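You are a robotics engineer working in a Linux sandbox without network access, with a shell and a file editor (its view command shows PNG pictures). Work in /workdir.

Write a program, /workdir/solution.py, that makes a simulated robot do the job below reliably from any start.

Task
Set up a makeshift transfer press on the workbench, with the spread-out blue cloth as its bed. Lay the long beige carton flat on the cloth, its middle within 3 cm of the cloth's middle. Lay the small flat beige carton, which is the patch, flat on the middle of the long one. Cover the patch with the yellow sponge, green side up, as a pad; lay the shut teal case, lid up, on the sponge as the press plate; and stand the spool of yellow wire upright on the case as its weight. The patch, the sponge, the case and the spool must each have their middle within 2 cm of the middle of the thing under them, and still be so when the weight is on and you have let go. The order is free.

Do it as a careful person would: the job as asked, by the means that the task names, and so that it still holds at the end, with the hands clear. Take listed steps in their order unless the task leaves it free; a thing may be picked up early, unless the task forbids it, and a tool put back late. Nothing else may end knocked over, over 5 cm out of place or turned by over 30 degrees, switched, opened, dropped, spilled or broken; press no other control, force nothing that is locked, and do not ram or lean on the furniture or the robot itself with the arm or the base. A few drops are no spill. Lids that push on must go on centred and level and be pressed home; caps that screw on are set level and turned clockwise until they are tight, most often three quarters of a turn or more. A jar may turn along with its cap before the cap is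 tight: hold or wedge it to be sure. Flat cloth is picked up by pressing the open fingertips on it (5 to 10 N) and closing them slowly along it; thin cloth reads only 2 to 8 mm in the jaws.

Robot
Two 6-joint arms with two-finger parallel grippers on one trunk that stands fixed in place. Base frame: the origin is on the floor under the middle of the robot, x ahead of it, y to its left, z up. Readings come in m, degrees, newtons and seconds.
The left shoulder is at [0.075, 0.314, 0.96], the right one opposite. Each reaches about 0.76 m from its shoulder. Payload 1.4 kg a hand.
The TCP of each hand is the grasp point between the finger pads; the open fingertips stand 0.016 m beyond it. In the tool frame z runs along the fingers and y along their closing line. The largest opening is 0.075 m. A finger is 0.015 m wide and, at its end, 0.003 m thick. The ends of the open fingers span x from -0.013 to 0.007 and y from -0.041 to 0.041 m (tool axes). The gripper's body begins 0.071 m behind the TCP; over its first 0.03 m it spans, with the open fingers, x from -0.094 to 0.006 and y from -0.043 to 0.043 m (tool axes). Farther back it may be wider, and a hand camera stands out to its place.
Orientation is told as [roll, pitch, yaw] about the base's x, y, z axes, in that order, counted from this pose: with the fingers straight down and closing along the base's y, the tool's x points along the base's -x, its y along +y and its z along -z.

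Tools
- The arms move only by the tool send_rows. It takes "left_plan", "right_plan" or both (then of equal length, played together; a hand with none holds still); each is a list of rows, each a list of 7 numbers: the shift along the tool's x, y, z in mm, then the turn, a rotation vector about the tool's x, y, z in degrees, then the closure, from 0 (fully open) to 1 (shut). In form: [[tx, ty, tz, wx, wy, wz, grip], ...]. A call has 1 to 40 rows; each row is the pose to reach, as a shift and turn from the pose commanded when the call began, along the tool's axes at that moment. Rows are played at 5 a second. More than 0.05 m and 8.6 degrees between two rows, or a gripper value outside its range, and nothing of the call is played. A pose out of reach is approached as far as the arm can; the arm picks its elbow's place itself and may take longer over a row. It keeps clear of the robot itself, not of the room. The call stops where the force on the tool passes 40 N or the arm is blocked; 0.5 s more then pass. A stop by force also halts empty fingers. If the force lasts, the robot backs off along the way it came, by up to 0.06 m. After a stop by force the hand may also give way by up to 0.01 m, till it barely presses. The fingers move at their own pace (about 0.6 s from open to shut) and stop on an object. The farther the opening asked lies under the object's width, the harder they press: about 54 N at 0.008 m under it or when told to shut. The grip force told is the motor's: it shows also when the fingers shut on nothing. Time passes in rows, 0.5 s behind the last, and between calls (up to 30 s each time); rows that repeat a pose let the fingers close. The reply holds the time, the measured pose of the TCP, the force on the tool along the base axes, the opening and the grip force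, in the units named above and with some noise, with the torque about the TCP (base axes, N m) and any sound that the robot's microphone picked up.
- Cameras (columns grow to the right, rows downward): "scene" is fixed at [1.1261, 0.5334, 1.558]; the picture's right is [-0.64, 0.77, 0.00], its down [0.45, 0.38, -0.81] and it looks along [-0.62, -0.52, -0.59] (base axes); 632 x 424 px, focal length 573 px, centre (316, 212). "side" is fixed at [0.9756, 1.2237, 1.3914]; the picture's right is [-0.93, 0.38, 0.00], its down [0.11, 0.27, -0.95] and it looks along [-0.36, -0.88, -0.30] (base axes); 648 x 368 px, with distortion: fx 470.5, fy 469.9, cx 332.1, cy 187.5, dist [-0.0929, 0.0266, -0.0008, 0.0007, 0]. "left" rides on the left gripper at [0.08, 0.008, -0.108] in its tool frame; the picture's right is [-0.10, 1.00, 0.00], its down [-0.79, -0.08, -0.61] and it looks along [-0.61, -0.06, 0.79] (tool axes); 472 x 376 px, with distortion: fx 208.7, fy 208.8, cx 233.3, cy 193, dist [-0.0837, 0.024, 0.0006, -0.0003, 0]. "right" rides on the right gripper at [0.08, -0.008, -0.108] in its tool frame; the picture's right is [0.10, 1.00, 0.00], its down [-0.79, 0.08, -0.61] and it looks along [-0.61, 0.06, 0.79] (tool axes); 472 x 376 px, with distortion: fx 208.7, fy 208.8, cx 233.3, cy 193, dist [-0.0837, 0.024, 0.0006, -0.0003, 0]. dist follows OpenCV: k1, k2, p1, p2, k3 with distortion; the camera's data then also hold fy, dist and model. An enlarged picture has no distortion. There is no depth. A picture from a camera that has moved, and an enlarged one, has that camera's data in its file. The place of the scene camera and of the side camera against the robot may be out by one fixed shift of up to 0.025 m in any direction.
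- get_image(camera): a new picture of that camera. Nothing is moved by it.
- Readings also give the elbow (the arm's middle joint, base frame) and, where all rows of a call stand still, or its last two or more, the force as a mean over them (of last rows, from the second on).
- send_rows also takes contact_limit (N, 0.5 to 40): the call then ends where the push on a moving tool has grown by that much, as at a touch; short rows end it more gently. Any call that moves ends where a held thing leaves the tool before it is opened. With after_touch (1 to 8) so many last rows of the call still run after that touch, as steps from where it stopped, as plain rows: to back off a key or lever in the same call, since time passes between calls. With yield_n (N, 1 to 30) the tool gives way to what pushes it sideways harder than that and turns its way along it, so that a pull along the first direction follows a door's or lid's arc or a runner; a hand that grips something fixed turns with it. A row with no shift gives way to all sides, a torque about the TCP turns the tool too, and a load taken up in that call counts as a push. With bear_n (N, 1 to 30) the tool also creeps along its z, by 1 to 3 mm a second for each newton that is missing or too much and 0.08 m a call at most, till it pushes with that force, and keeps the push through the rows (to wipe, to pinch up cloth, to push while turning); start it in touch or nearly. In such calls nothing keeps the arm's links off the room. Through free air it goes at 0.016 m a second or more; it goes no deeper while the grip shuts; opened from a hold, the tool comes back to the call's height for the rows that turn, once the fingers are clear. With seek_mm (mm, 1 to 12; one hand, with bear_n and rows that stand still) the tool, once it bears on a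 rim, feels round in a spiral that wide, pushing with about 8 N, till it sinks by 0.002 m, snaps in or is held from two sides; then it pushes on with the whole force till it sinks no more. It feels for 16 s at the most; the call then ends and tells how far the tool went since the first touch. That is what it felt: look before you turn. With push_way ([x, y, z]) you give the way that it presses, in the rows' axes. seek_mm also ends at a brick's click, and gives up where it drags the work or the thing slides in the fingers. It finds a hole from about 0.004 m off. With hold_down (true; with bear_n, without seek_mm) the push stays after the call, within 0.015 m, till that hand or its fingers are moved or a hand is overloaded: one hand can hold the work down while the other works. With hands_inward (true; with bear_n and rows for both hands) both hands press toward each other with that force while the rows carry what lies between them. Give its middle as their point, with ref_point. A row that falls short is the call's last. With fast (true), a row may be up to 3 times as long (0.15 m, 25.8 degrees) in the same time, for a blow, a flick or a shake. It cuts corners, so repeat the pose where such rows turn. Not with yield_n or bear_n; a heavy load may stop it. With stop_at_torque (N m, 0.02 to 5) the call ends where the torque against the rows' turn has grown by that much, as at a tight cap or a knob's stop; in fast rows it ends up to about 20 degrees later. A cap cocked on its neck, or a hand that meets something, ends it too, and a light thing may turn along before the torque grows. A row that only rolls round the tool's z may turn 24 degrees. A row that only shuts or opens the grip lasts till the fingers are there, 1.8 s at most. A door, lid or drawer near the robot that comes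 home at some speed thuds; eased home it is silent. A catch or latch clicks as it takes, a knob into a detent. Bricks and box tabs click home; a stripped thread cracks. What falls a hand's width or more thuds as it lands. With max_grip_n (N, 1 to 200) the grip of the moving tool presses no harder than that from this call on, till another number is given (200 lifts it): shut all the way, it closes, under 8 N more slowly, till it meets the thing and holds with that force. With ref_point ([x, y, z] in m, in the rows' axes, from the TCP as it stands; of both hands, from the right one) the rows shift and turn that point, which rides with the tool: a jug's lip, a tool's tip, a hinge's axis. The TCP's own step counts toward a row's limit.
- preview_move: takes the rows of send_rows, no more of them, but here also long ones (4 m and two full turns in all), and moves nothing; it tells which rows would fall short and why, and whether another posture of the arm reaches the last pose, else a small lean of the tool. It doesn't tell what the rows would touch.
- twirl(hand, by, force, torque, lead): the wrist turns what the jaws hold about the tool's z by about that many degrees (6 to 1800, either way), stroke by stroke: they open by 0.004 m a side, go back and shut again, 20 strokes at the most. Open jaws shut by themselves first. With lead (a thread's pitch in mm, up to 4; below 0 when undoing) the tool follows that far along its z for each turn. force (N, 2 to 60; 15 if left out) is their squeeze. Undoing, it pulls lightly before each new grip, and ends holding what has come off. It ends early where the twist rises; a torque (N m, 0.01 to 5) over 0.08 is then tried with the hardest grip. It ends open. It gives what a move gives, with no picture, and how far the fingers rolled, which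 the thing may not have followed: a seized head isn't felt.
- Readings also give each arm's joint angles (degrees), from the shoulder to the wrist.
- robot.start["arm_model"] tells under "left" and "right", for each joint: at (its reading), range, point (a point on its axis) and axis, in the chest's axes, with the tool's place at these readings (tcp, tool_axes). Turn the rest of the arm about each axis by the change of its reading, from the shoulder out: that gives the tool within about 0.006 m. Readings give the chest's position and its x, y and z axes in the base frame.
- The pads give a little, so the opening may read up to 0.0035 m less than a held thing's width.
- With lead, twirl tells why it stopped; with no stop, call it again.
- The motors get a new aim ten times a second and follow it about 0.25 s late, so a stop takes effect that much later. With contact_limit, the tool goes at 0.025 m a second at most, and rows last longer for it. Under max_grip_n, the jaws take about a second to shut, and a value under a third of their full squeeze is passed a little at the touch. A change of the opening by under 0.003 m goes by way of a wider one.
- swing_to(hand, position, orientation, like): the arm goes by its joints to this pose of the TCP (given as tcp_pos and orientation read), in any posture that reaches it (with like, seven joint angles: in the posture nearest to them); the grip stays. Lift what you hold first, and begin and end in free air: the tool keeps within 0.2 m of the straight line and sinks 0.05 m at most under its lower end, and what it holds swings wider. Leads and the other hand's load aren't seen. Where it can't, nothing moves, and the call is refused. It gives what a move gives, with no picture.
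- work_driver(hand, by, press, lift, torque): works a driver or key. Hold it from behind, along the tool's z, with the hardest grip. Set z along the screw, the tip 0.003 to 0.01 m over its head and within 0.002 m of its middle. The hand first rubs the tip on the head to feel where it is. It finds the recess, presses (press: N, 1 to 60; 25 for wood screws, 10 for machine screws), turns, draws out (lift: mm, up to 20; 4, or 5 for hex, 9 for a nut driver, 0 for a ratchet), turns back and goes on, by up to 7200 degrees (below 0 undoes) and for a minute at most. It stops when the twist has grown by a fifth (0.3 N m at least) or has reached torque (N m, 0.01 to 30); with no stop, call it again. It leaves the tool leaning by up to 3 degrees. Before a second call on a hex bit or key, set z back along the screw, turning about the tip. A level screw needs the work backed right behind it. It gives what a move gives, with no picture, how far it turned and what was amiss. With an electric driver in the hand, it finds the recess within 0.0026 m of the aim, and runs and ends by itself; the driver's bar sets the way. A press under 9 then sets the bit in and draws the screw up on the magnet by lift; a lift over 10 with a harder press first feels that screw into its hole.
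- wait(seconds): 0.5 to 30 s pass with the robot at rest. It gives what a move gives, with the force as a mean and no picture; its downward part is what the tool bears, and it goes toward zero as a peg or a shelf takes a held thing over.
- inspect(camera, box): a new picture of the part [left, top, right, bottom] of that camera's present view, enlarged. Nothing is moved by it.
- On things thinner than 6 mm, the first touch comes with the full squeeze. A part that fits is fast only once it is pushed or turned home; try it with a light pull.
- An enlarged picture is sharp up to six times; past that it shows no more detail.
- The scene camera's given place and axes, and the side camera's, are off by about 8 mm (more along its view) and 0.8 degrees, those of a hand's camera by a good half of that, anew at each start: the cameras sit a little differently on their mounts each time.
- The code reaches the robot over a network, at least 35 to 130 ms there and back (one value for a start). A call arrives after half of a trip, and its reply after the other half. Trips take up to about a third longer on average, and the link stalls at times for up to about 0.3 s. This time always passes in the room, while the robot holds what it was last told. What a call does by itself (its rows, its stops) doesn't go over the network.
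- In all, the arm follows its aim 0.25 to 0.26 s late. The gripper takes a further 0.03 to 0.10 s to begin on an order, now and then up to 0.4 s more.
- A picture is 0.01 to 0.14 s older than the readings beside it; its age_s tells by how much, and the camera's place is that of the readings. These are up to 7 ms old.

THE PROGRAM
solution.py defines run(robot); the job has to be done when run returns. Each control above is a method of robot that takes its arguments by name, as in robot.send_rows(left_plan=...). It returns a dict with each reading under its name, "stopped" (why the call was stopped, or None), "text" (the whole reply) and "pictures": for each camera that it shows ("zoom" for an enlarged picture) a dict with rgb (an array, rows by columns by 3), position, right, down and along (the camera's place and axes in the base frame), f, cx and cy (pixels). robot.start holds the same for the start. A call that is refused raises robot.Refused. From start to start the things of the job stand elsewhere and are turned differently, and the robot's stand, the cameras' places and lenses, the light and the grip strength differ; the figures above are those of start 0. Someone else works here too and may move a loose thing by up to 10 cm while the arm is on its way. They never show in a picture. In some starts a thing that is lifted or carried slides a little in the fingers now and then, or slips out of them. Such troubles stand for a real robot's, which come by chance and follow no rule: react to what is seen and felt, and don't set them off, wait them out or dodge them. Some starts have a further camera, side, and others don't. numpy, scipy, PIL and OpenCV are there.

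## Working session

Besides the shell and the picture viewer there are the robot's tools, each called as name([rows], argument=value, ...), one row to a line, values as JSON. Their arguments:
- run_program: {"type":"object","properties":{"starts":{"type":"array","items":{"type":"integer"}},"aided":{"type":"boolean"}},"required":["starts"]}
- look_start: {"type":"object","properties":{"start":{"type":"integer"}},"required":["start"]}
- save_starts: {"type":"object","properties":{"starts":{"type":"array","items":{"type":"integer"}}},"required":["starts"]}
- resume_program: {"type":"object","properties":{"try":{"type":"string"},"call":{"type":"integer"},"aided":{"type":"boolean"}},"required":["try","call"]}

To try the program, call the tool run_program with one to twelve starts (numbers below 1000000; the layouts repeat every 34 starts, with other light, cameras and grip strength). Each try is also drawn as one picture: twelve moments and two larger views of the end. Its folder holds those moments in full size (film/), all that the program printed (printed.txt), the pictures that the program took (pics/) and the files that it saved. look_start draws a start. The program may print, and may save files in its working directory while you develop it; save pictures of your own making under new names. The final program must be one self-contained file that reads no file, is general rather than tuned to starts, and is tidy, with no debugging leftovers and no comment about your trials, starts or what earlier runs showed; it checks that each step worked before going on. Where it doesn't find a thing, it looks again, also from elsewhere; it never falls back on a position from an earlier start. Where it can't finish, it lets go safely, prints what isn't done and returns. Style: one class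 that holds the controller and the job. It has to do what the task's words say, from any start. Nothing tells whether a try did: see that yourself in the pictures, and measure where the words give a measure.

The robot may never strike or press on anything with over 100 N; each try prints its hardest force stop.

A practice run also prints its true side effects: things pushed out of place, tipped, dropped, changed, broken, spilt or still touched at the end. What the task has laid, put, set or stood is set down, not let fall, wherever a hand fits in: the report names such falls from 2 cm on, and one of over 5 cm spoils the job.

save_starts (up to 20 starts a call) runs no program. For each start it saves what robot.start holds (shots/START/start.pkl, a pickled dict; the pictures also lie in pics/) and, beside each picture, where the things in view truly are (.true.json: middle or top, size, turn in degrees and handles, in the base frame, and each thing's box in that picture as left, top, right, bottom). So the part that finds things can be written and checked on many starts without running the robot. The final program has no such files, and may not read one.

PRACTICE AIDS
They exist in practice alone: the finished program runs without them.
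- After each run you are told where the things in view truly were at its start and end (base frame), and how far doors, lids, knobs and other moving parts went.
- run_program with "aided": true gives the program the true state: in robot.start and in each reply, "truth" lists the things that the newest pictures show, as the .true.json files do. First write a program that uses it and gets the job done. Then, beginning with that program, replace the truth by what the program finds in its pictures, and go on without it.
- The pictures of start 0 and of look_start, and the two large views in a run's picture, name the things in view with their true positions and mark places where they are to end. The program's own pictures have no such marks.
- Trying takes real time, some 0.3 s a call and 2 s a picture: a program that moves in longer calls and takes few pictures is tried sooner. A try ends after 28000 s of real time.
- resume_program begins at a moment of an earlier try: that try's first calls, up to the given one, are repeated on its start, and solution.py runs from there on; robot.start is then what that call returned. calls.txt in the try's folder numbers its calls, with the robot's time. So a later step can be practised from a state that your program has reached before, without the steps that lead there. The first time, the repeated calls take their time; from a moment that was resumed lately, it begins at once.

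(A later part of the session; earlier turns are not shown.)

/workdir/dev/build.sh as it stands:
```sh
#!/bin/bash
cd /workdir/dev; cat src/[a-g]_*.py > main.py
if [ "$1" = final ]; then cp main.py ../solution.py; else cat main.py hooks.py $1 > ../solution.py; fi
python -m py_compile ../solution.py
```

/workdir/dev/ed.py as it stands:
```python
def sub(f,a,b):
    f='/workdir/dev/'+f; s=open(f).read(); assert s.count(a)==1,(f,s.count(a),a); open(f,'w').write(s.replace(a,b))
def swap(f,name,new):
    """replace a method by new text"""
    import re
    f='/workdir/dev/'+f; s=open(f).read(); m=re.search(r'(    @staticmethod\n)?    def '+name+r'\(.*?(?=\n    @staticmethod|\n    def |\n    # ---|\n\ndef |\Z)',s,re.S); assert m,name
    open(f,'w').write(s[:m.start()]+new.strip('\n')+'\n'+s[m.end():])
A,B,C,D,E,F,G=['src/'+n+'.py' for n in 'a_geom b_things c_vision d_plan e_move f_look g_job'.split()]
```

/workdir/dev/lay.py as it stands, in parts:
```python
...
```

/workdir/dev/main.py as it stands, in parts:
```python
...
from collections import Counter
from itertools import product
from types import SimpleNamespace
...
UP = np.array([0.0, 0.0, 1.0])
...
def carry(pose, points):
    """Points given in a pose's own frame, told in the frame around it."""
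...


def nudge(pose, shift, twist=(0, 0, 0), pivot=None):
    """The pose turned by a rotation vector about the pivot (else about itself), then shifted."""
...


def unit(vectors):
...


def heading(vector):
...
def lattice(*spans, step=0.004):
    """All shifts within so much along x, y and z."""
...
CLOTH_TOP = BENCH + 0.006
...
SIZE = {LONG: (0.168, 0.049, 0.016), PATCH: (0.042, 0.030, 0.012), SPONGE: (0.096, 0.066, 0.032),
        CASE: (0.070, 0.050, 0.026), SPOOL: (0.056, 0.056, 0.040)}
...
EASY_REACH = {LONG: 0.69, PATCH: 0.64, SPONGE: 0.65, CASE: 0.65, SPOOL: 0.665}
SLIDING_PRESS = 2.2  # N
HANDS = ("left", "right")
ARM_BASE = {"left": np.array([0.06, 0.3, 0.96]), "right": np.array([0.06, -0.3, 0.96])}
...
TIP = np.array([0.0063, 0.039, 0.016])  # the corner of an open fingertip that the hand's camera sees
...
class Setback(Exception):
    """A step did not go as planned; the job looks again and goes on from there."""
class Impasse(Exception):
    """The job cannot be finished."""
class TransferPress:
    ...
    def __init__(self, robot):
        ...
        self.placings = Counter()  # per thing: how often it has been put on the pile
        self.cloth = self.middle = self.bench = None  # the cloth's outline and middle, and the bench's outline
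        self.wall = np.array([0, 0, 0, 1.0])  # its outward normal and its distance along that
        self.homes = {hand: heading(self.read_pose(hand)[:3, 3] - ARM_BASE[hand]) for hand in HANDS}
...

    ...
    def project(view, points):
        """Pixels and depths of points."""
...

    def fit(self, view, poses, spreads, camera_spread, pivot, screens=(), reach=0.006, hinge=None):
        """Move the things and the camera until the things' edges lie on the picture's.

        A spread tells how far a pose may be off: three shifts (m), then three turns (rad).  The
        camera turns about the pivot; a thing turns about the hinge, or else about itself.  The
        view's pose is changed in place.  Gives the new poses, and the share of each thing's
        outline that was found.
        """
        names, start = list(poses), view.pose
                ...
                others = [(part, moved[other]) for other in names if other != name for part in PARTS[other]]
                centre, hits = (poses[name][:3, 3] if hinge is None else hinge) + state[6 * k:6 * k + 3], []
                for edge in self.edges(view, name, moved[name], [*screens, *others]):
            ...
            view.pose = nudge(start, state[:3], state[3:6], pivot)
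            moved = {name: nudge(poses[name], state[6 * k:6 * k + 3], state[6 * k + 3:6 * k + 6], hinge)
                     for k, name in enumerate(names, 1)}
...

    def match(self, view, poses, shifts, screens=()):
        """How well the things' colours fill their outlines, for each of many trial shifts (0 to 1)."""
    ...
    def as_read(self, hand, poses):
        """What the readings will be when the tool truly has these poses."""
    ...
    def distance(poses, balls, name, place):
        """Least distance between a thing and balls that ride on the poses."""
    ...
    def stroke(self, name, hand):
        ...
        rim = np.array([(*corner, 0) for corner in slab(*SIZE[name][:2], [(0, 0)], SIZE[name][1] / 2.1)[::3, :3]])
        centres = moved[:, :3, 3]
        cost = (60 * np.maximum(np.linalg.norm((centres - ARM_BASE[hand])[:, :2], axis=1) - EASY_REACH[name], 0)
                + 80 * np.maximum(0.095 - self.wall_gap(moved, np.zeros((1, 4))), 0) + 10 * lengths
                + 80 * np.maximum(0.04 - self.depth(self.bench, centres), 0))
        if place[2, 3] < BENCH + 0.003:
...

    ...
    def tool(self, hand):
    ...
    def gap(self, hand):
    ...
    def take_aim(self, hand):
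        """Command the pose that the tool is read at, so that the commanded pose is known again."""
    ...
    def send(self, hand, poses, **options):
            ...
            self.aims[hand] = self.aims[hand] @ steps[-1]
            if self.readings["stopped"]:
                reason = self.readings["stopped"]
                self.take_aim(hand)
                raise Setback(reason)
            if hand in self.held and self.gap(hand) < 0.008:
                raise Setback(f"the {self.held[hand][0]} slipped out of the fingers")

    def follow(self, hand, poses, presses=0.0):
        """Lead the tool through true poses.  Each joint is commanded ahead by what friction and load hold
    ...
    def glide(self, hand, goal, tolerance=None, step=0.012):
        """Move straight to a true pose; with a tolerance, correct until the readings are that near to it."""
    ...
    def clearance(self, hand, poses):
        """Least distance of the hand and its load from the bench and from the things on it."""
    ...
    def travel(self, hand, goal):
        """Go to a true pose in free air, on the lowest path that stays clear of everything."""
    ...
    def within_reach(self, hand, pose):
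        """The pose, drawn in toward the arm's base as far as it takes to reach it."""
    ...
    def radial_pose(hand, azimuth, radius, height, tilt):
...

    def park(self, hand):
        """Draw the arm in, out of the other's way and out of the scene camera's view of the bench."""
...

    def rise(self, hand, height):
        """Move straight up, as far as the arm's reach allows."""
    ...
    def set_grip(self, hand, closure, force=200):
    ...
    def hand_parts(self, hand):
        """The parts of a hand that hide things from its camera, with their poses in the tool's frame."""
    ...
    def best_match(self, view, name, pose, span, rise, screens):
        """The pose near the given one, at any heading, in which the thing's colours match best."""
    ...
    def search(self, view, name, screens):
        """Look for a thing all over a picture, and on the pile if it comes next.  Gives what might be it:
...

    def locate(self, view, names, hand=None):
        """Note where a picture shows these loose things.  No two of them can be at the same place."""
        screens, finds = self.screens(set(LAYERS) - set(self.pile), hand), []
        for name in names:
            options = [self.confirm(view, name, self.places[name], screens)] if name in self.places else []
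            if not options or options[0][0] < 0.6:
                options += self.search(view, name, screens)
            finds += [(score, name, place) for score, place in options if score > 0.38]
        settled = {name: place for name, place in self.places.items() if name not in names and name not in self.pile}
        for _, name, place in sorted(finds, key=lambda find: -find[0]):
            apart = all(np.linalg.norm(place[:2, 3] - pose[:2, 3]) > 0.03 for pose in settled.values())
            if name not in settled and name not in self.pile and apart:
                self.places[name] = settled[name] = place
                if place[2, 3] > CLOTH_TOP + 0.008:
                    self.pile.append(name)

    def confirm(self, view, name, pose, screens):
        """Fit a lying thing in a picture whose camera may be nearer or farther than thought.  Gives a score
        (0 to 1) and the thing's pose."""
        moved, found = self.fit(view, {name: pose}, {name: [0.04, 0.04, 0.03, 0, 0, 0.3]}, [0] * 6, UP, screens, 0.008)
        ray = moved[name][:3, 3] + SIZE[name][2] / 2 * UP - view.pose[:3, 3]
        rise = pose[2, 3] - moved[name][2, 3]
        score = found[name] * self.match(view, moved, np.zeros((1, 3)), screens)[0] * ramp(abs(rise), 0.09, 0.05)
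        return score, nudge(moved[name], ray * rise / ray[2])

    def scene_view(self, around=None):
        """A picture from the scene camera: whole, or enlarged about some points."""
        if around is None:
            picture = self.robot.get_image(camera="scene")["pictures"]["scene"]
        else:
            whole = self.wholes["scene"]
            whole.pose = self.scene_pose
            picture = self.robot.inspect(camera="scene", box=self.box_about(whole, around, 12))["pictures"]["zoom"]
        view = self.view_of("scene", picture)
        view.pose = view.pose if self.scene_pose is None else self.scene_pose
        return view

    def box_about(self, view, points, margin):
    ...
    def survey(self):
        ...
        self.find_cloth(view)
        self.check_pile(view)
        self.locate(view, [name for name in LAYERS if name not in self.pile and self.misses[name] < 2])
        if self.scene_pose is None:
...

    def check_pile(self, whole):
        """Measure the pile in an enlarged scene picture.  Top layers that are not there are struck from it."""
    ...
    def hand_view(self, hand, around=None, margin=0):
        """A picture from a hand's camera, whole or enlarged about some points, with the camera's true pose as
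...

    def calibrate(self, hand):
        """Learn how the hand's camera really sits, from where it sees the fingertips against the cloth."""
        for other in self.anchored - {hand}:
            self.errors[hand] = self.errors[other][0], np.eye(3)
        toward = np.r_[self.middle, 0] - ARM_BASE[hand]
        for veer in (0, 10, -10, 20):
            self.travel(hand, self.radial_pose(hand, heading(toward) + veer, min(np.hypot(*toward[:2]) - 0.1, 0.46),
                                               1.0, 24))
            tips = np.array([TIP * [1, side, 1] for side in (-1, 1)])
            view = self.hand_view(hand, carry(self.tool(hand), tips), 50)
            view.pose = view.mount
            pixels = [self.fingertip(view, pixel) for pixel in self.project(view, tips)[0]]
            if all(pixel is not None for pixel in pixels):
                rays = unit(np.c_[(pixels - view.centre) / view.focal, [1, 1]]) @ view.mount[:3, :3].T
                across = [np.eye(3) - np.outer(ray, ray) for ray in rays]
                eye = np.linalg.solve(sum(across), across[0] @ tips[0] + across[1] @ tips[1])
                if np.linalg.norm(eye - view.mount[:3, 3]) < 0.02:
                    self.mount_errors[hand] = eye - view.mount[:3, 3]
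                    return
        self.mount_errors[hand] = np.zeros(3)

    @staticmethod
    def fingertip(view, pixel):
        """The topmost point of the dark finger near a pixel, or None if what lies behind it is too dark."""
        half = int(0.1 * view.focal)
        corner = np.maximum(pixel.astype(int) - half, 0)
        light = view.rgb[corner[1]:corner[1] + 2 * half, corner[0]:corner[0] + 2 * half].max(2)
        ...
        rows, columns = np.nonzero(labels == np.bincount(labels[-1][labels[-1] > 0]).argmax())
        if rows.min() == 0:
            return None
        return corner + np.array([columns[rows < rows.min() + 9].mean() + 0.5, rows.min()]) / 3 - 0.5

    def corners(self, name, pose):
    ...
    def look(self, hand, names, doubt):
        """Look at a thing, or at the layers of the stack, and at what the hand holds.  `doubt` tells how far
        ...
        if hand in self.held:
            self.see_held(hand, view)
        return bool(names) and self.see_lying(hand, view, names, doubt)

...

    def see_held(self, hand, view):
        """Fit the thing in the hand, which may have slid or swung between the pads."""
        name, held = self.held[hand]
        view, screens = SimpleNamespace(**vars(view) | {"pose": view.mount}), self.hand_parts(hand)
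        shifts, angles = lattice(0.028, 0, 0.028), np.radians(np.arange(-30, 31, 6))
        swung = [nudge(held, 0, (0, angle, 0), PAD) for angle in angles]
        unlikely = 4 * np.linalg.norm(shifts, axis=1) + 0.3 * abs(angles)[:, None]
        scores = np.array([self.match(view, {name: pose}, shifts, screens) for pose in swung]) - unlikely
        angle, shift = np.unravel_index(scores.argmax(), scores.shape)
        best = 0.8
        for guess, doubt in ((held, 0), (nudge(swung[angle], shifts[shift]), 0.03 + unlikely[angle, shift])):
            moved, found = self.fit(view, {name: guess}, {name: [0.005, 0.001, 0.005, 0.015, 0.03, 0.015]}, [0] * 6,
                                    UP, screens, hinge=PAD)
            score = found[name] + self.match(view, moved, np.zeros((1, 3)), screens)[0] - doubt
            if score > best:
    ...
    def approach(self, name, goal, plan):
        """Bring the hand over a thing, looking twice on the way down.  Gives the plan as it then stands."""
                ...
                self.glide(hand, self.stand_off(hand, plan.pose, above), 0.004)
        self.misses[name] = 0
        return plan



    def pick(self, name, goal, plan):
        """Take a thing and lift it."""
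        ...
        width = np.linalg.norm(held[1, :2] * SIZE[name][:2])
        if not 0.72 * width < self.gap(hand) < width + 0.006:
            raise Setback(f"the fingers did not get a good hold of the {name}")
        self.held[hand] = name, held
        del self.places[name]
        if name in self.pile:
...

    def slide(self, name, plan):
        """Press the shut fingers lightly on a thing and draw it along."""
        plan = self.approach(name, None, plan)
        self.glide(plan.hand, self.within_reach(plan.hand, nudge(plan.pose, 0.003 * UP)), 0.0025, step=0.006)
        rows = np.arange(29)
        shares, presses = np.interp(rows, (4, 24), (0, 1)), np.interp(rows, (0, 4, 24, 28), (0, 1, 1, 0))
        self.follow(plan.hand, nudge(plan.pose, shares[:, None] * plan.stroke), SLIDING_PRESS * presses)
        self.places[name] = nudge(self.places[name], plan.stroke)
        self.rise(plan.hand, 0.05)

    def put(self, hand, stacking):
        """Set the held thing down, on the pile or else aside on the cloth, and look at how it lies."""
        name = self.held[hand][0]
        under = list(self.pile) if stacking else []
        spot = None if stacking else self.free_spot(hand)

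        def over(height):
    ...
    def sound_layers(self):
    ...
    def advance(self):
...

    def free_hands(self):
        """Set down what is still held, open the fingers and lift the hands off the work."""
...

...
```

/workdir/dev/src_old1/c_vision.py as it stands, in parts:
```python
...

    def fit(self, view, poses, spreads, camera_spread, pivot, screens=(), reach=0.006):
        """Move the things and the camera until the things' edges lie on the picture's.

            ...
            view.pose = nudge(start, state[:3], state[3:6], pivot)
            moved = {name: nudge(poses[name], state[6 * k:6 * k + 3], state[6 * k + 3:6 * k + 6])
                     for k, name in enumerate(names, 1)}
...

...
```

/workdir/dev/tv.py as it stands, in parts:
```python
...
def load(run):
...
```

View /workdir/dev/v.png

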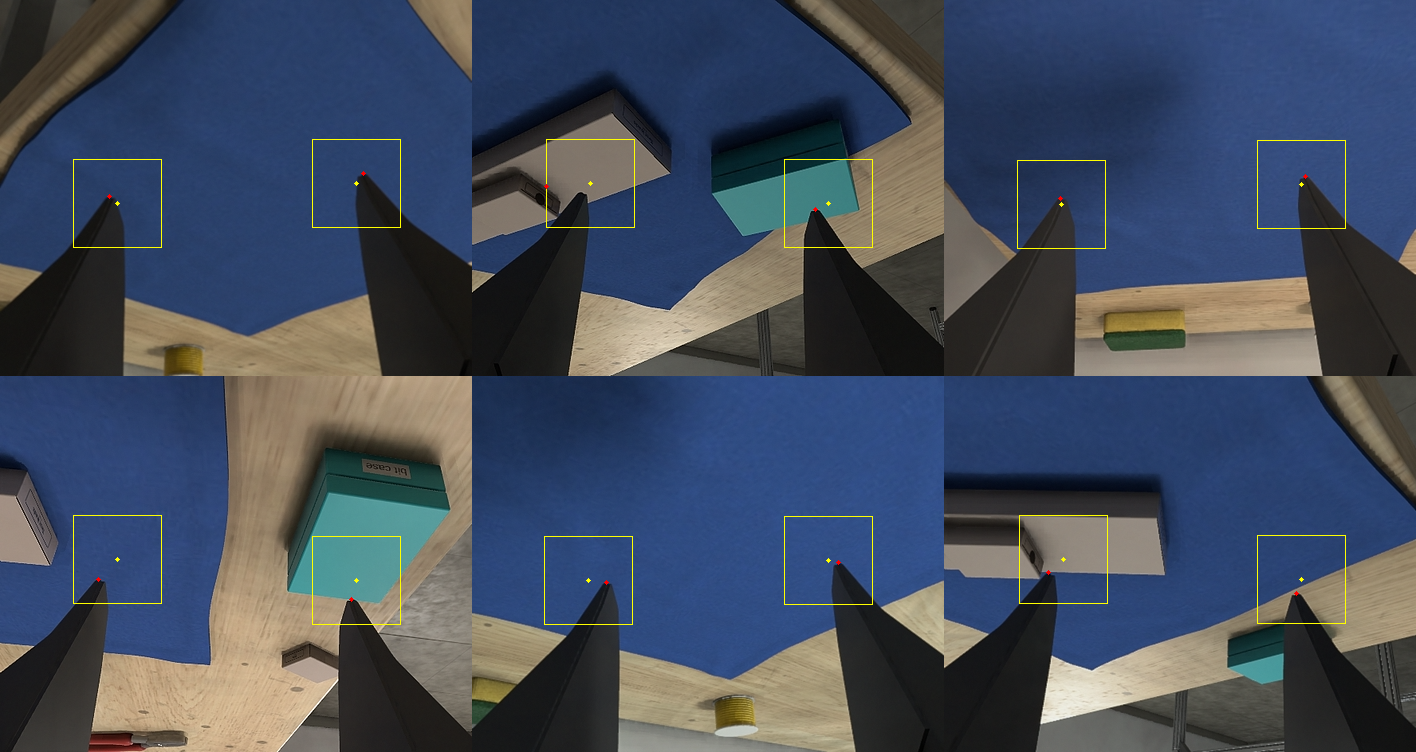

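```bash
cd /workdir/runs; awk -F'[][]' '$2>=35 && $2<=80' 017_start4/verbose.txt | grep -v " sponge\| case\| spool" | cut -c1-200; cd ../dev; python show.py 017_start4 $(awk -F'[][]' '$2>=48 && $2<=77 && /look /{print $2}' ../runs/017_start4/verbose.txt)
```

```text
[35] survey [532.1 -78.9] [0.526, -0.067, 0.903] ['long carton']
[35]        patch [481.2 -43.4 906. ] y49 t0.0 TRUE [443. 201. 906.] y-78 t0
[35]        long carton [538. -83. 906.] y139 t0.0 TRUE [532. -73. 913.] y139 t0
[35] == move ['patch', True] clock 65.9 real 84
[35] == pick ['patch'] clock 65.9 real 84
[36] travel right [ 441.6 -121.3 1000. ] y-155 t24.0 miss [ 1.2 -0.6 -2.3] calls 1 slack 55 F [-4.6, -3.1, -2.1] gap 0.075
[39] travel right [ 404.7  -57.7 1000. ] y-145 t24.0 miss [-1.7  0.3 -0.1] calls 1 slack 55 F [0.0, -1.6, -0.1] gap 0.075
[42] travel right [ 466.8 -190.3 1000. ] y-165 t24.0 miss [-0.9 -0.8 -3.2] calls 1 slack 55 F [-1.2, -0.8, -1.7] gap 0.075
[45] travel right [ 357.4   -1.6 1000. ] y-135 t24.0 miss [-0.   0.1  4.5] calls 1 slack 55 F [4.2, 1.8, 2.7] gap 0.075
[47] calib right [ 1.1  3.4 10.5] {'scene': array([ 0.2, -0.3,  5.1]), 'right': array([ 0.2, -0.3,  5.3]), 'left': array([ 0.2, -0.3,  5. ]), 'side': array([ 0.2, -0.3,  5. ])}
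[47] grip right (0.0, 10) 0.075 0.0
[48] travel right [ 464.9  -62.5 1007.3] y-131 t32.0 miss [ 1.1  1.2 -0.2] calls 1 slack 57 F [-9.3, -3.9, -3.7] gap 0.075
[50] look right True err [ -1.6 -13.1  -2.6] [ 0.2 -0.  -0.1] {'patch': 0.82}
[50]        patch [481.2 -43.4 906. ] y136 t0.0 TRUE [443. 201. 906.] y-78 t0
[51] glide right [468.3 -51.2 948. ] y-158 t32.0 miss [-1.4 -0.6 -0.4] calls 1 slack 79 F [1.2, -0.3, 1.6] gap 0.075
[53] look right True err [ 11.5  -3.1 -11.4] [ 2.  -0.9 -1.2] {'patch': 0.88}
[53]        patch [481.2 -43.4 906. ] y137 t0.0 TRUE [443. 201. 906.] y-78 t0
[55] glide right [473.5 -49.3 927.3] y-157 t32.0 miss [ 0.6 -0.6 -0.6] calls 2 slack 93 F [6.8, 5.5, 0.3] gap 0.075
[56] grip right (1.0, 15) 0.0001 45.2
[56] pick RAISED Setback('the fingers did not get a good hold of the patch')
[56] move RAISED Setback('the fingers did not get a good hold of the patch')
[57] grip right (0.0,) 0.0749 0.0
[58] glide right [474.5 -49.5 990.6] y-157 t32.6 miss [-1.4 -1.2  1.4] calls 1 slack 60 F [-7.1, -3.3, -3.1] gap 0.0749
[59] travel right [ 340.  -299.7 1080. ] y-180 t28.0 miss [ 0.7  0.5 -2.1] calls 1 slack 24 F [2.4, 0.4, 1.1] gap 0.0749
[61] survey [534.2 -78.3] [0.528, -0.068, 0.903] ['long carton']
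[61]        patch [ 603.6 -132.3  906. ] y52 t0.0 TRUE [443. 201. 906.] y-78 t0
[61]        long carton [547.7 -89.  906. ] y140 t0.0 TRUE [541. -79. 913.] y140 t0
[61] == move ['patch', True] clock 108.3 real 127
[61] == pick ['patch'] clock 108.3 real 127
[61] grip right (0.0, 10) 0.0749 0.1
[62] travel right [ 572.2 -117.4 1006.6] y150 t42.0 miss [ 0.1 -2.   3. ] calls 1 slack 3 F [-5.9, -3.8, -1.5] gap 0.0749
[64] look right True err [ 36.4 -21.  -23.9] [ 2.  -0.9 -1.2] {'patch': 0.75}
[64]        patch [ 603.6 -132.3  906. ] y137 t0.0 TRUE [443. 201. 906.] y-78 t0
[65] glide right [ 593.4 -125.1  948. ] y145 t42.0 miss [ 0.9  1.1 -2.5] calls 1 slack 16 F [-7.1, -5.8, -3.3] gap 0.0749
[67] look right False err [ 36.4 -21.  -23.9] [ 2.  -0.9 -1.2] {'patch': 0.08}
[67]        patch [ 603.6 -132.3  906. ] y137 t0.0 TRUE [443. 201. 906.] y-78 t0
[67] pick RAISED Setback('the patch is not where it was')
[67] move RAISED Setback('the patch is not where it was')
[68] glide right [ 573.5 -130.8 1005.6] y145 t42.3 miss [-1.   0.1  1. ] calls 1 slack 3 F [-3.6, -3.1, -2.8] gap 0.0749
[69] travel right [ 340.  -299.7 1080. ] y-180 t28.0 miss [ 0.2 -0.2  2.5] calls 1 slack 16 F [0.0, 2.5, -1.8] gap 0.0749
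[71] survey [534.5 -81.3] [0.528, -0.068, 0.903] ['long carton']
[71]        long carton [547.7 -89.  906. ] y140 t0.0 TRUE [541. -79. 913.] y140 t0
[71]        patch [445.3 193.  900. ] y103 t0.0 TRUE [443. 201. 906.] y-78 t0
[71] == move ['patch', True] clock 126.1 real 140
[71] == pick ['patch'] clock 126.1 real 140
[71] grip left (0.0, 10) 0.0748 0.1
[72] travel left [409.1 189.8 998.3] y-175 t49.0 miss [ 2.4 -1.5  0.3] calls 1 slack 118 F [2.1, 0.4, 1.0] gap 0.0748
[74] look left True err [ -6.5 -14.5  10.5] [ 0.1 -2.5 -0.2] {'patch': 0.93}
[74]        patch [445.3 193.  900. ] y105 t0.0 TRUE [443. 201. 906.] y-78 t0
[75] glide left [430.3 191.1 942. ] y-173 t49.0 miss [ 0.2  0.8 -0.3] calls 1 slack 112 F [-0.2, 0.2, 2.2] gap 0.0748
[77] look left True err [ -5.8 -13.5   9. ] [ 0.3 -2.4 -0.3] {'patch': 0.95}
[77]        patch [445.3 193.  900. ] y104 t0.0 TRUE [443. 201. 906.] y-78 t0
[78] glide left [439.2 192.3 918.3] y-174 t49.0 miss [-0.2 -0.2  1.2] calls 1 slack 105 F [0.0, -0.4, 2.0] gap 0.0748
[79] grip left (1.0, 15) 0.0412 13.6
[80] glide left [438.9 191.8 952.9] y-173 t49.1 miss [-0.8  0.1  0.3] calls 1 slack 123 F [0.2, 0.1, -2.9] gap 0.0412
[80] == put ['left', True] clock 142.9 real 153
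```

View /workdir/dev/v.png

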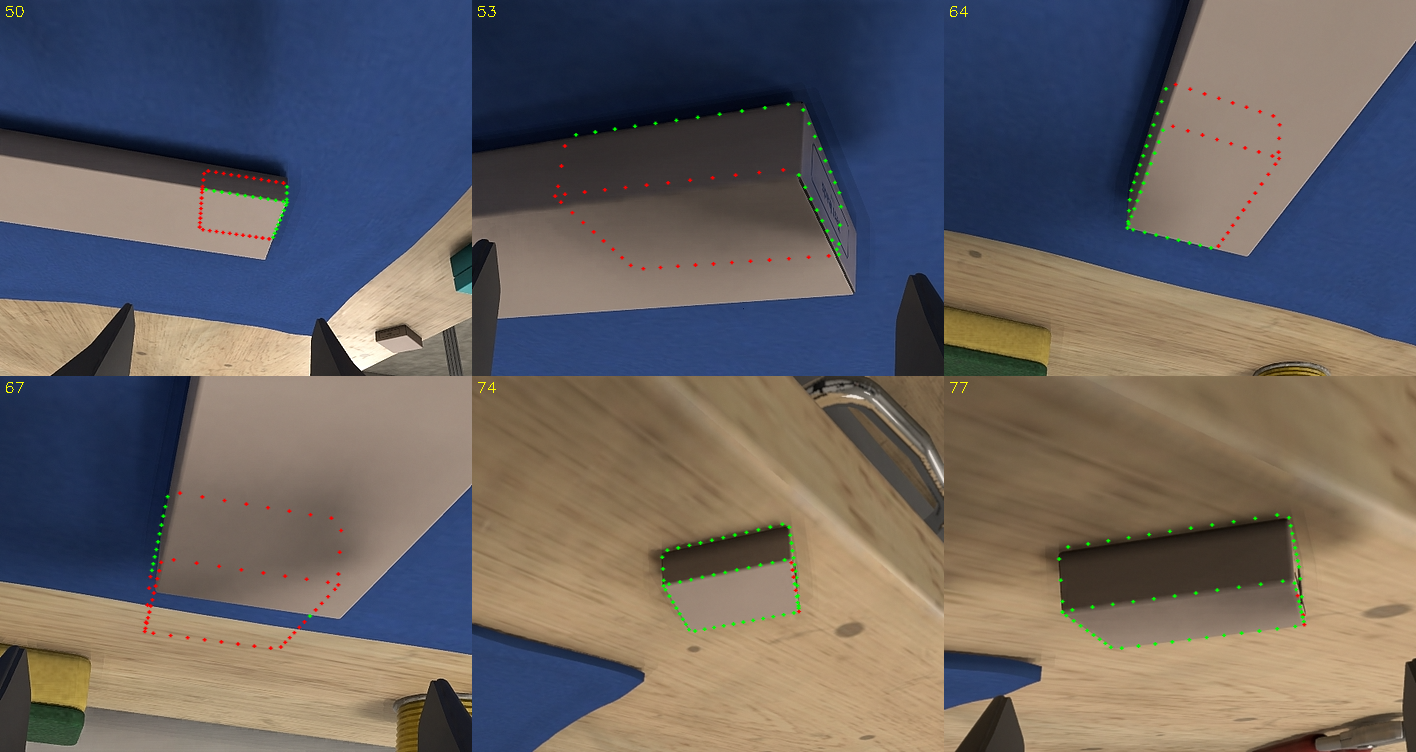

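```bash
cd /workdir/dev; cat > /tmp/p5.py <<'E'
import sys; sys.path.insert(0,'/workdir/dev')
from ed import *
swap(F,'calibrate','''
    def calibrate(self, hand):
        """Learn how the hand's camera really sits, from where it sees the fingertips.  What lies behind them
        may mislead, so two views have to agree."""
        for other in self.anchored - {hand}:
            self.errors[hand] = self.errors[other][0], np.eye(3)
        toward, findings = np.r_[self.middle, 0] - ARM_BASE[hand], []
        tips = np.array([TIP * [1, side, 1] for side in (-1, 1)])
        self.set_grip(hand, 0.0)
        for veer, draw_in in product((0, 12, -12), (0.1, 0.17)):
            radius = min(np.hypot(*toward[:2]), 0.56) - draw_in
            self.travel(hand, self.radial_pose(hand, heading(toward) + veer, radius, self.free_height(), 24))
            view = self.hand_view(hand, carry(self.tool(hand), tips), 50)
            view.pose = view.mount
            pixels = [self.fingertip(view, pixel) for pixel in self.project(view, tips)[0]]
            if all(pixel is not None for pixel in pixels):
                rays = unit(np.c_[(pixels - view.centre) / view.focal, [1, 1]]) @ view.mount[:3, :3].T
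                across = [np.eye(3) - np.outer(ray, ray) for ray in rays]
                error = np.linalg.solve(sum(across), across[0] @ tips[0] + across[1] @ tips[1]) - view.mount[:3, 3]
                for earlier in findings:
                    if np.linalg.norm(error - earlier) < 0.002:
                        self.mount_errors[hand] = (error + earlier) / 2
                        return
                findings.append(error)
        self.mount_errors[hand] = min(findings, key=np.linalg.norm, default=np.zeros(3))
''')
sub(E,'''    def park(self, hand):''','''    def free_height(self):
        """A height at which the empty hand is clear of everything on the bench."""
        return max([1.0, *(place[2, 3] + SIZE[name][2] + 0.05 for name, place in self.places.items())])

    def park(self, hand):''')
sub(F,'''        if rows.min() == 0:
            return None
        return corner + np.array([columns[rows < rows.min() + 9].mean() + 0.5, rows.min()]) / 3 - 0.5''','''        top = columns[rows < rows.min() + 9]
        if min(rows.min(), top.min(), light.shape[1] - 1 - top.max()) == 0:
            return None
        return corner + np.array([top.mean() + 0.5, rows.min()]) / 3 - 0.5''')
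swap(F,'see_held','''
    def see_held(self, hand, view):
        """Fit the thing in the hand, which may have slid between the pads."""
        name, held = self.held[hand]
        view, screens = SimpleNamespace(**vars(view) | {"pose": view.mount}), self.hand_parts(hand)
        shifts = lattice(0.028, 0, 0.028)
        unlikely = 4 * np.linalg.norm(shifts, axis=1)
        k, best = np.argmax(self.match(view, {name: held}, shifts, screens) - unlikely), 0.8
        for guess, doubt in ((held, 0), (nudge(held, shifts[k]), 0.03 + unlikely[k])):
            moved, found = self.fit(view, {name: guess}, {name: [0.004, 0.001, 0.004, 0, 0, 0]}, [0] * 6, UP, screens)
            score = found[name] + self.match(view, moved, np.zeros((1, 3)), screens)[0] - doubt
            if score > best:
                best, self.held[hand] = score, (name, moved[name])
''')
sub(C,"screens=(), reach=0.006, hinge=None):","screens=(), reach=0.006):")
sub(C,'''  The
        camera turns about the pivot; a thing turns about the hinge, or else about itself.  The
        view's pose is changed in place.  Gives the new poses, and the share of each thing's
        outline that was found.''','''  The
        camera turns about the pivot, and the view's pose is changed in place.  Gives the new
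        poses, and the share of each thing's outline that was found.''')
sub(C,"centre, hits = (poses[name][:3, 3] if hinge is None else hinge) + state[6 * k:6 * k + 3], []","centre, hits = moved[name][:3, 3], []")
sub(C,"state[6 * k + 3:6 * k + 6], hinge)","state[6 * k + 3:6 * k + 6])")
swap(F,'locate','''
    def locate(self, view, names, hand=None):
        """Note where a picture shows these loose things.  No two things can be at the same place."""
        screens, finds = self.screens(set(LAYERS) - set(self.pile), hand), []
        settled = {name: place for name, place in self.places.items() if name not in names}

        def apart(name, place):
            return not any(self.overlap(name, place, *entry) for entry in settled.items())

        for name in names:
            options = [self.confirm(view, name, self.places[name], screens)] if name in self.places else []
            if not options or options[0][0] < 0.6:
                options = [option for option in options + self.search(view, name, screens) if apart(name, option[1])]
                if hand is None and max((score for score, _ in options), default=0) < 0.6:
                    options = self.confirm_closely(name, options, screens)
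            finds += [(score, name, place) for score, place in options if score > 0.38]
        for _, name, place in sorted(finds, key=lambda find: -find[0]):
            if name not in settled and apart(name, place):
                self.places[name] = settled[name] = place
                if place[2, 3] > CLOTH_TOP + 0.008:
                    self.pile.append(name)

    def overlap(self, name, place, other, pose):
        """Whether the middle of either thing lies in the other."""
        return min(self.distance(place, np.array([[0, 0, SIZE[name][2] / 2, 0]]), other, pose),
                   self.distance(pose, np.array([[0, 0, SIZE[other][2] / 2, 0]]), name, place)) < 0.004

    def confirm_closely(self, name, options, screens):
        """Judge the best few doubtful finds anew, each in an enlarged scene picture."""
        judged = []
        for score, place in sorted(options, key=lambda option: -option[0]):
            if score > 0.12 and len(judged) < 3 and not any(self.overlap(name, place, name, pose) for _, pose in judged):
                view = self.scene_view(self.corners(name, place))
                guesses = place, self.best_match(view, name, place, 0.012, 0, screens)[1]
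                judged.append(max((self.confirm(view, name, guess, screens) for guess in guesses), key=lambda o: o[0]))
        return judged
''')
sub(F,'''            whole.pose = self.scene_pose
''','''            whole.pose = whole.pose if self.scene_pose is None else self.scene_pose
''')
sub(D,"np.linalg.norm((centres - ARM_BASE[hand])[:, :2], axis=1) - EASY_REACH[name]","radii - EASY_REACH[name]")
sub(D,'''        centres = moved[:, :3, 3]
''','''        centres = moved[:, :3, 3]
        radii = np.linalg.norm((self.as_read(hand, moved)[:, :3, 3] - ARM_BASE[hand])[:, :2], axis=1)
''')
sub(D,"+ 10 * lengths\n","+ 10 * lengths + 4 * radii\n")
swap(G,'slide','''
    def slide(self, name, plan):
        """Press the shut fingers lightly on a thing and draw it along; harder, if it has not followed before."""
        start = self.places[name][:3, 3]
        stuck = sum(np.linalg.norm(start - earlier) < 0.012 for earlier in self.strokes)
        if stuck > 3:
            raise Impasse(f"the {name} cannot be brought within reach")
        plan = self.approach(name, None, plan)
        self.glide(plan.hand, self.within_reach(plan.hand, nudge(plan.pose, 0.003 * UP)), 0.0025, step=0.006)
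        rows = np.arange(29)
        shares, presses = np.interp(rows, (4, 24), (0, 1)), np.interp(rows, (0, 4, 24, 28), (0, 1, 1, 0))
        self.strokes.append(start)
        self.follow(plan.hand, nudge(plan.pose, shares[:, None] * plan.stroke), SLIDING_PRESS * 1.4 ** stuck * presses)
        self.places[name] = nudge(self.places[name], plan.stroke)
        self.rise(plan.hand, 0.05)
''')
sub(B,'''        self.cloth = self.middle''','''        self.strokes = []  # the places from which things have been slid
        self.cloth = self.middle''')
sub(G,"        return plan\n\n\n\n","        return plan\n\n")
E
python /tmp/p5.py && ./build.sh && cat t5.py redo.py
```

```text
# candidate scores in the scene pictures
from tv import *
from lay import truth
for s in map(int,sys.argv[1:]) if sys.argv[1:] else range(40):
    st=pickle.load(open(f'/workdir/shots/{s}/start.pkl','rb')); p=TransferPress(Replay(st)); v=p.wholes['scene']; p.find_cloth(v); B=true_poses(truth(s).values()); o=f'{s:2d} '; t=time.time()
    for n in LAYERS:
        good=bad=0
        for T in p.likely_places(v,n):
            sc,T=max([p.confirm(v,n,g,[]) for g in (T,p.best_match(v,n,T,.012,0,[])[1])],key=lambda x:x[0])
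            if np.linalg.norm((T-B[n])[:2,3])<.065: good=max(good,sc)
            else: bad=max(bad,sc)
        o+=f'{n[:4]} {good:.2f}/{bad:.2f}{"!" if good<max(bad+.1,.4) else " "} '
    print(o,f'{time.time()-t:.1f}s')
# redo.py run [calls...] : replay the logged looks with the present code (chained errors)
from tv import *
np.set_printoptions(precision=1)
start,log=load(sys.argv[1]); ims=[]; want=[a for a in sys.argv[2:] if a.isdigit()]; err={}
for kind,n,b,args,pic,truth,a in log:
    if kind!='look': continue
    p=revive(start,b,pic); h=args[0]
    if 'chain' in sys.argv and h in err: p.errors[h]=err[h]
    if 'zero' in sys.argv: p.errors[h]=np.zeros(3),np.eye(3)
    if want and str(n) not in want and 'chain' not in sys.argv: continue
    F={}; f=p.fit
    def fit(*x,**k): r=f(*x,**k); F.update({m[:4]:round(float(s),2) for m,s in r[1].items()}); return r
    p.fit=fit; r=p.look(*args); err[h]=p.errors[h]
    print(n,h[0],r,p.errors[h][0]*1000,Rotation.from_matrix(p.errors[h][1]).as_rotvec(degrees=True),F,'| was',a['errors'][h][0]*1000, ('held',p.held[h][1][:3,3]*1000) if h in p.held else '')
    if str(n) in want:
        v=p.hand_view(h,np.zeros((1,3)),0); poses={k:p.places[k] for k in args[1] if k in p.places}
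        if h in p.held: poses[p.held[h][0]]=p.tool(h)@p.held[h][1]
        im=draw(p,v,poses,p.screens(LAYERS,h),z=1); cv2.putText(im,str(n),(4,16),0,.5,(255,255,0)); ims.append(im)
if ims: sheet(ims,min(3,len(ims)))
```

```bash
cd /workdir/dev; cat > /tmp/p6.py <<'E'
import sys; sys.path.insert(0,'/workdir/dev')
from ed import *
sub(E,'''            if self.readings["stopped"]:
                reason = self.readings["stopped"]
                self.take_aim(hand)
                raise Setback(reason)
            if hand in self.held and self.gap(hand) < 0.008:
                raise Setback(f"the {self.held[hand][0]} slipped out of the fingers")
''','''            stop = self.readings["stopped"] or ""
            if stop:
                self.take_aim(hand)
            if hand in self.held and ("left the tool" in stop or self.gap(hand) < 0.008):
                raise Setback(f"the {self.held.pop(hand)[0]} slipped out of the fingers")
            if stop:
                raise Setback(f"the {hand} arm was stopped")
''')
sub(G,'''        if not 0.72 * width < self.gap(hand) < width + 0.006:
''','''        if not 0.72 * width < self.gap(hand) < width + 0.006:
            self.misses[name] += 1
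''')
sub(G,'''        self.misses[name] = 0
        return plan''','''        return plan''')
sub(G,'''        self.held[hand] = name, held
''','''        self.held[hand], self.misses[name] = (name, held), 0
''')
sub(G,'''        self.rise(plan.hand, 0.05)
''','''        self.rise(plan.hand, 0.05)
        self.park(plan.hand)
        self.set_grip(plan.hand, 0.0)
''')
swap(G,'free_hands','''
    def free_hand(self, hand):
        """Set aside what the hand still holds, or open it and lift it off the work."""
        if hand not in self.aims:
            self.wake(hand)
        if hand in self.held:
            self.rise(hand, 0.02)
            self.put(hand, False)
        elif self.grips[hand] or self.clearance(hand, self.tool(hand)) < 0.02:
            self.set_grip(hand, 0.0)
            self.rise(hand, 0.06)
''')
swap(G,'wake','''
    def wake(self, hand):
        """Tilt the hand forward, so that its camera sees the bench."""
        self.take_aim(hand)
        start = self.tool(hand)[:3, 3]
        radius = np.linalg.norm(start[:2] - ARM_BASE[hand][:2])
        self.glide(hand, self.radial_pose(hand, self.homes[hand], radius, max(start[2], 1.02), 30), step=0.025)

    def let_go(self, hand):
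        """Lower a load that could not be set aside onto whatever is under it, and open the hand."""
        if hand in self.held:
            self.glide(hand, nudge(self.tool(hand), -self.clearance(hand, self.tool(hand)) * UP), step=0.006)
            del self.held[hand]
            self.free_hand(hand)
''')
swap(G,'work','''
    def build(self):
        """Go on step by step until the press stands."""
        setbacks = Counter()
        for _ in range(40):
            try:
                for hand in HANDS:
                    self.free_hand(hand)
                if self.advance():
                    return
            except (Setback, self.robot.Refused) as setback:
                print(f"Looking again: {setback}")
                setbacks[str(setback)] += 1
                if setbacks[str(setback)] > 5:
                    raise Impasse(f"time and again {setback}") from setback
        raise Impasse("it took too many steps")

    def work(self):
        try:
            self.build()
            print("The press is set up.")
        except Impasse as impasse:
            for step, hand in product((self.free_hand, self.let_go, self.park), HANDS):
                with suppress(Setback, self.robot.Refused):
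                    step(hand)
            print(f"Not done, since {impasse}. Not in place: {', '.join(LAYERS[self.sound_layers():])}.")
''')
sub(A,"from itertools","from contextlib import suppress\nfrom itertools")
sub(B,'''        self.cloth = self.middle = self.bench = None  # the cloth's outline and middle, and the bench's outline
''','''        self.cloth = self.middle = None  # the cloth's outline and its middle
        self.bench = np.float32([(-9, -9), (9, -9), (9, 9), (-9, 9)])  # its outline
''')
sub(F,'''        self.check_pile(view)
''','''        if self.pile:  # a layer that has slipped from the hand may lie on the pile and hide its top
            self.locate(view, [name for name in LAYERS[len(self.pile):][:1] if name not in self.places])
        self.check_pile(view)
''')
E
python /tmp/p6.py && ./build.sh && cat > t11.py <<'E'
# offline: survey on the logged pictures
from tv import *
run=sys.argv[1]; start,log=load(run)
for kind,n,b,args,pic,truth,a in log:
    if kind=='look' and a['held']:
        p=revive(start,b,pic); h=args[0]; was=p.held[h][1][:3,3]*1000; p.look(*args); print(n,p.held[h][0],was,p.held[h][1][:3,3]*1000)
E
python t11.py 017_start5; python t11.py 017_start4
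```

```text
36 case [ 7.46 -0.   20.8 ] [ 7.7  -0.3  17.53]
40 case [ 7.69 -0.18 17.52] [ 7.75 -0.17 17.48]
62 long carton [-22.08   0.    54.82] [-22.48   0.66  54.87]
65 long carton [-7.52  0.31 62.82] [-7.45  0.45 62.79]
92 patch [12.02  0.   16.91] [15.12  0.07 18.09]
96 patch [20.95 -0.13 15.13] [22.36  0.11 15.83]
124 sponge [14.1   0.   20.44] [14.83  4.18 18.28]
128 sponge [14.54  4.1  18.67] [14.53  4.24 18.54]
150 case [13.02  0.   17.15] [12.62 -0.23 16.72]
154 case [12.6  -0.26 16.51] [12.95 -0.19 16.09]
23 long carton [10.15  0.   17.  ] [12.34 -0.16 14.24]
26 long carton [12.78 -0.31 13.94] [12.78 -0.24 13.96]
83 patch [10.54  0.   17.62] [11.6  -0.38 18.71]
87 patch [11.58 -0.39 18.74] [10.79 -0.45 19.83]
111 sponge [12.67 -0.   18.88] [12.17 -0.19 18.09]
115 sponge [12.28 -0.19 18.15] [11.93 -0.05 18.36]
138 case [ 9.04 -0.   19.69] [ 9.59  0.22 16.58]
142 case [ 9.78  0.27 16.4 ] [ 9.84  0.28 16.39]
195 spool [15.13  0.   21.8 ] [18.72  0.32 21.3 ]
199 spool [18.25  0.25 21.11] [17.88  0.23 20.81]
```

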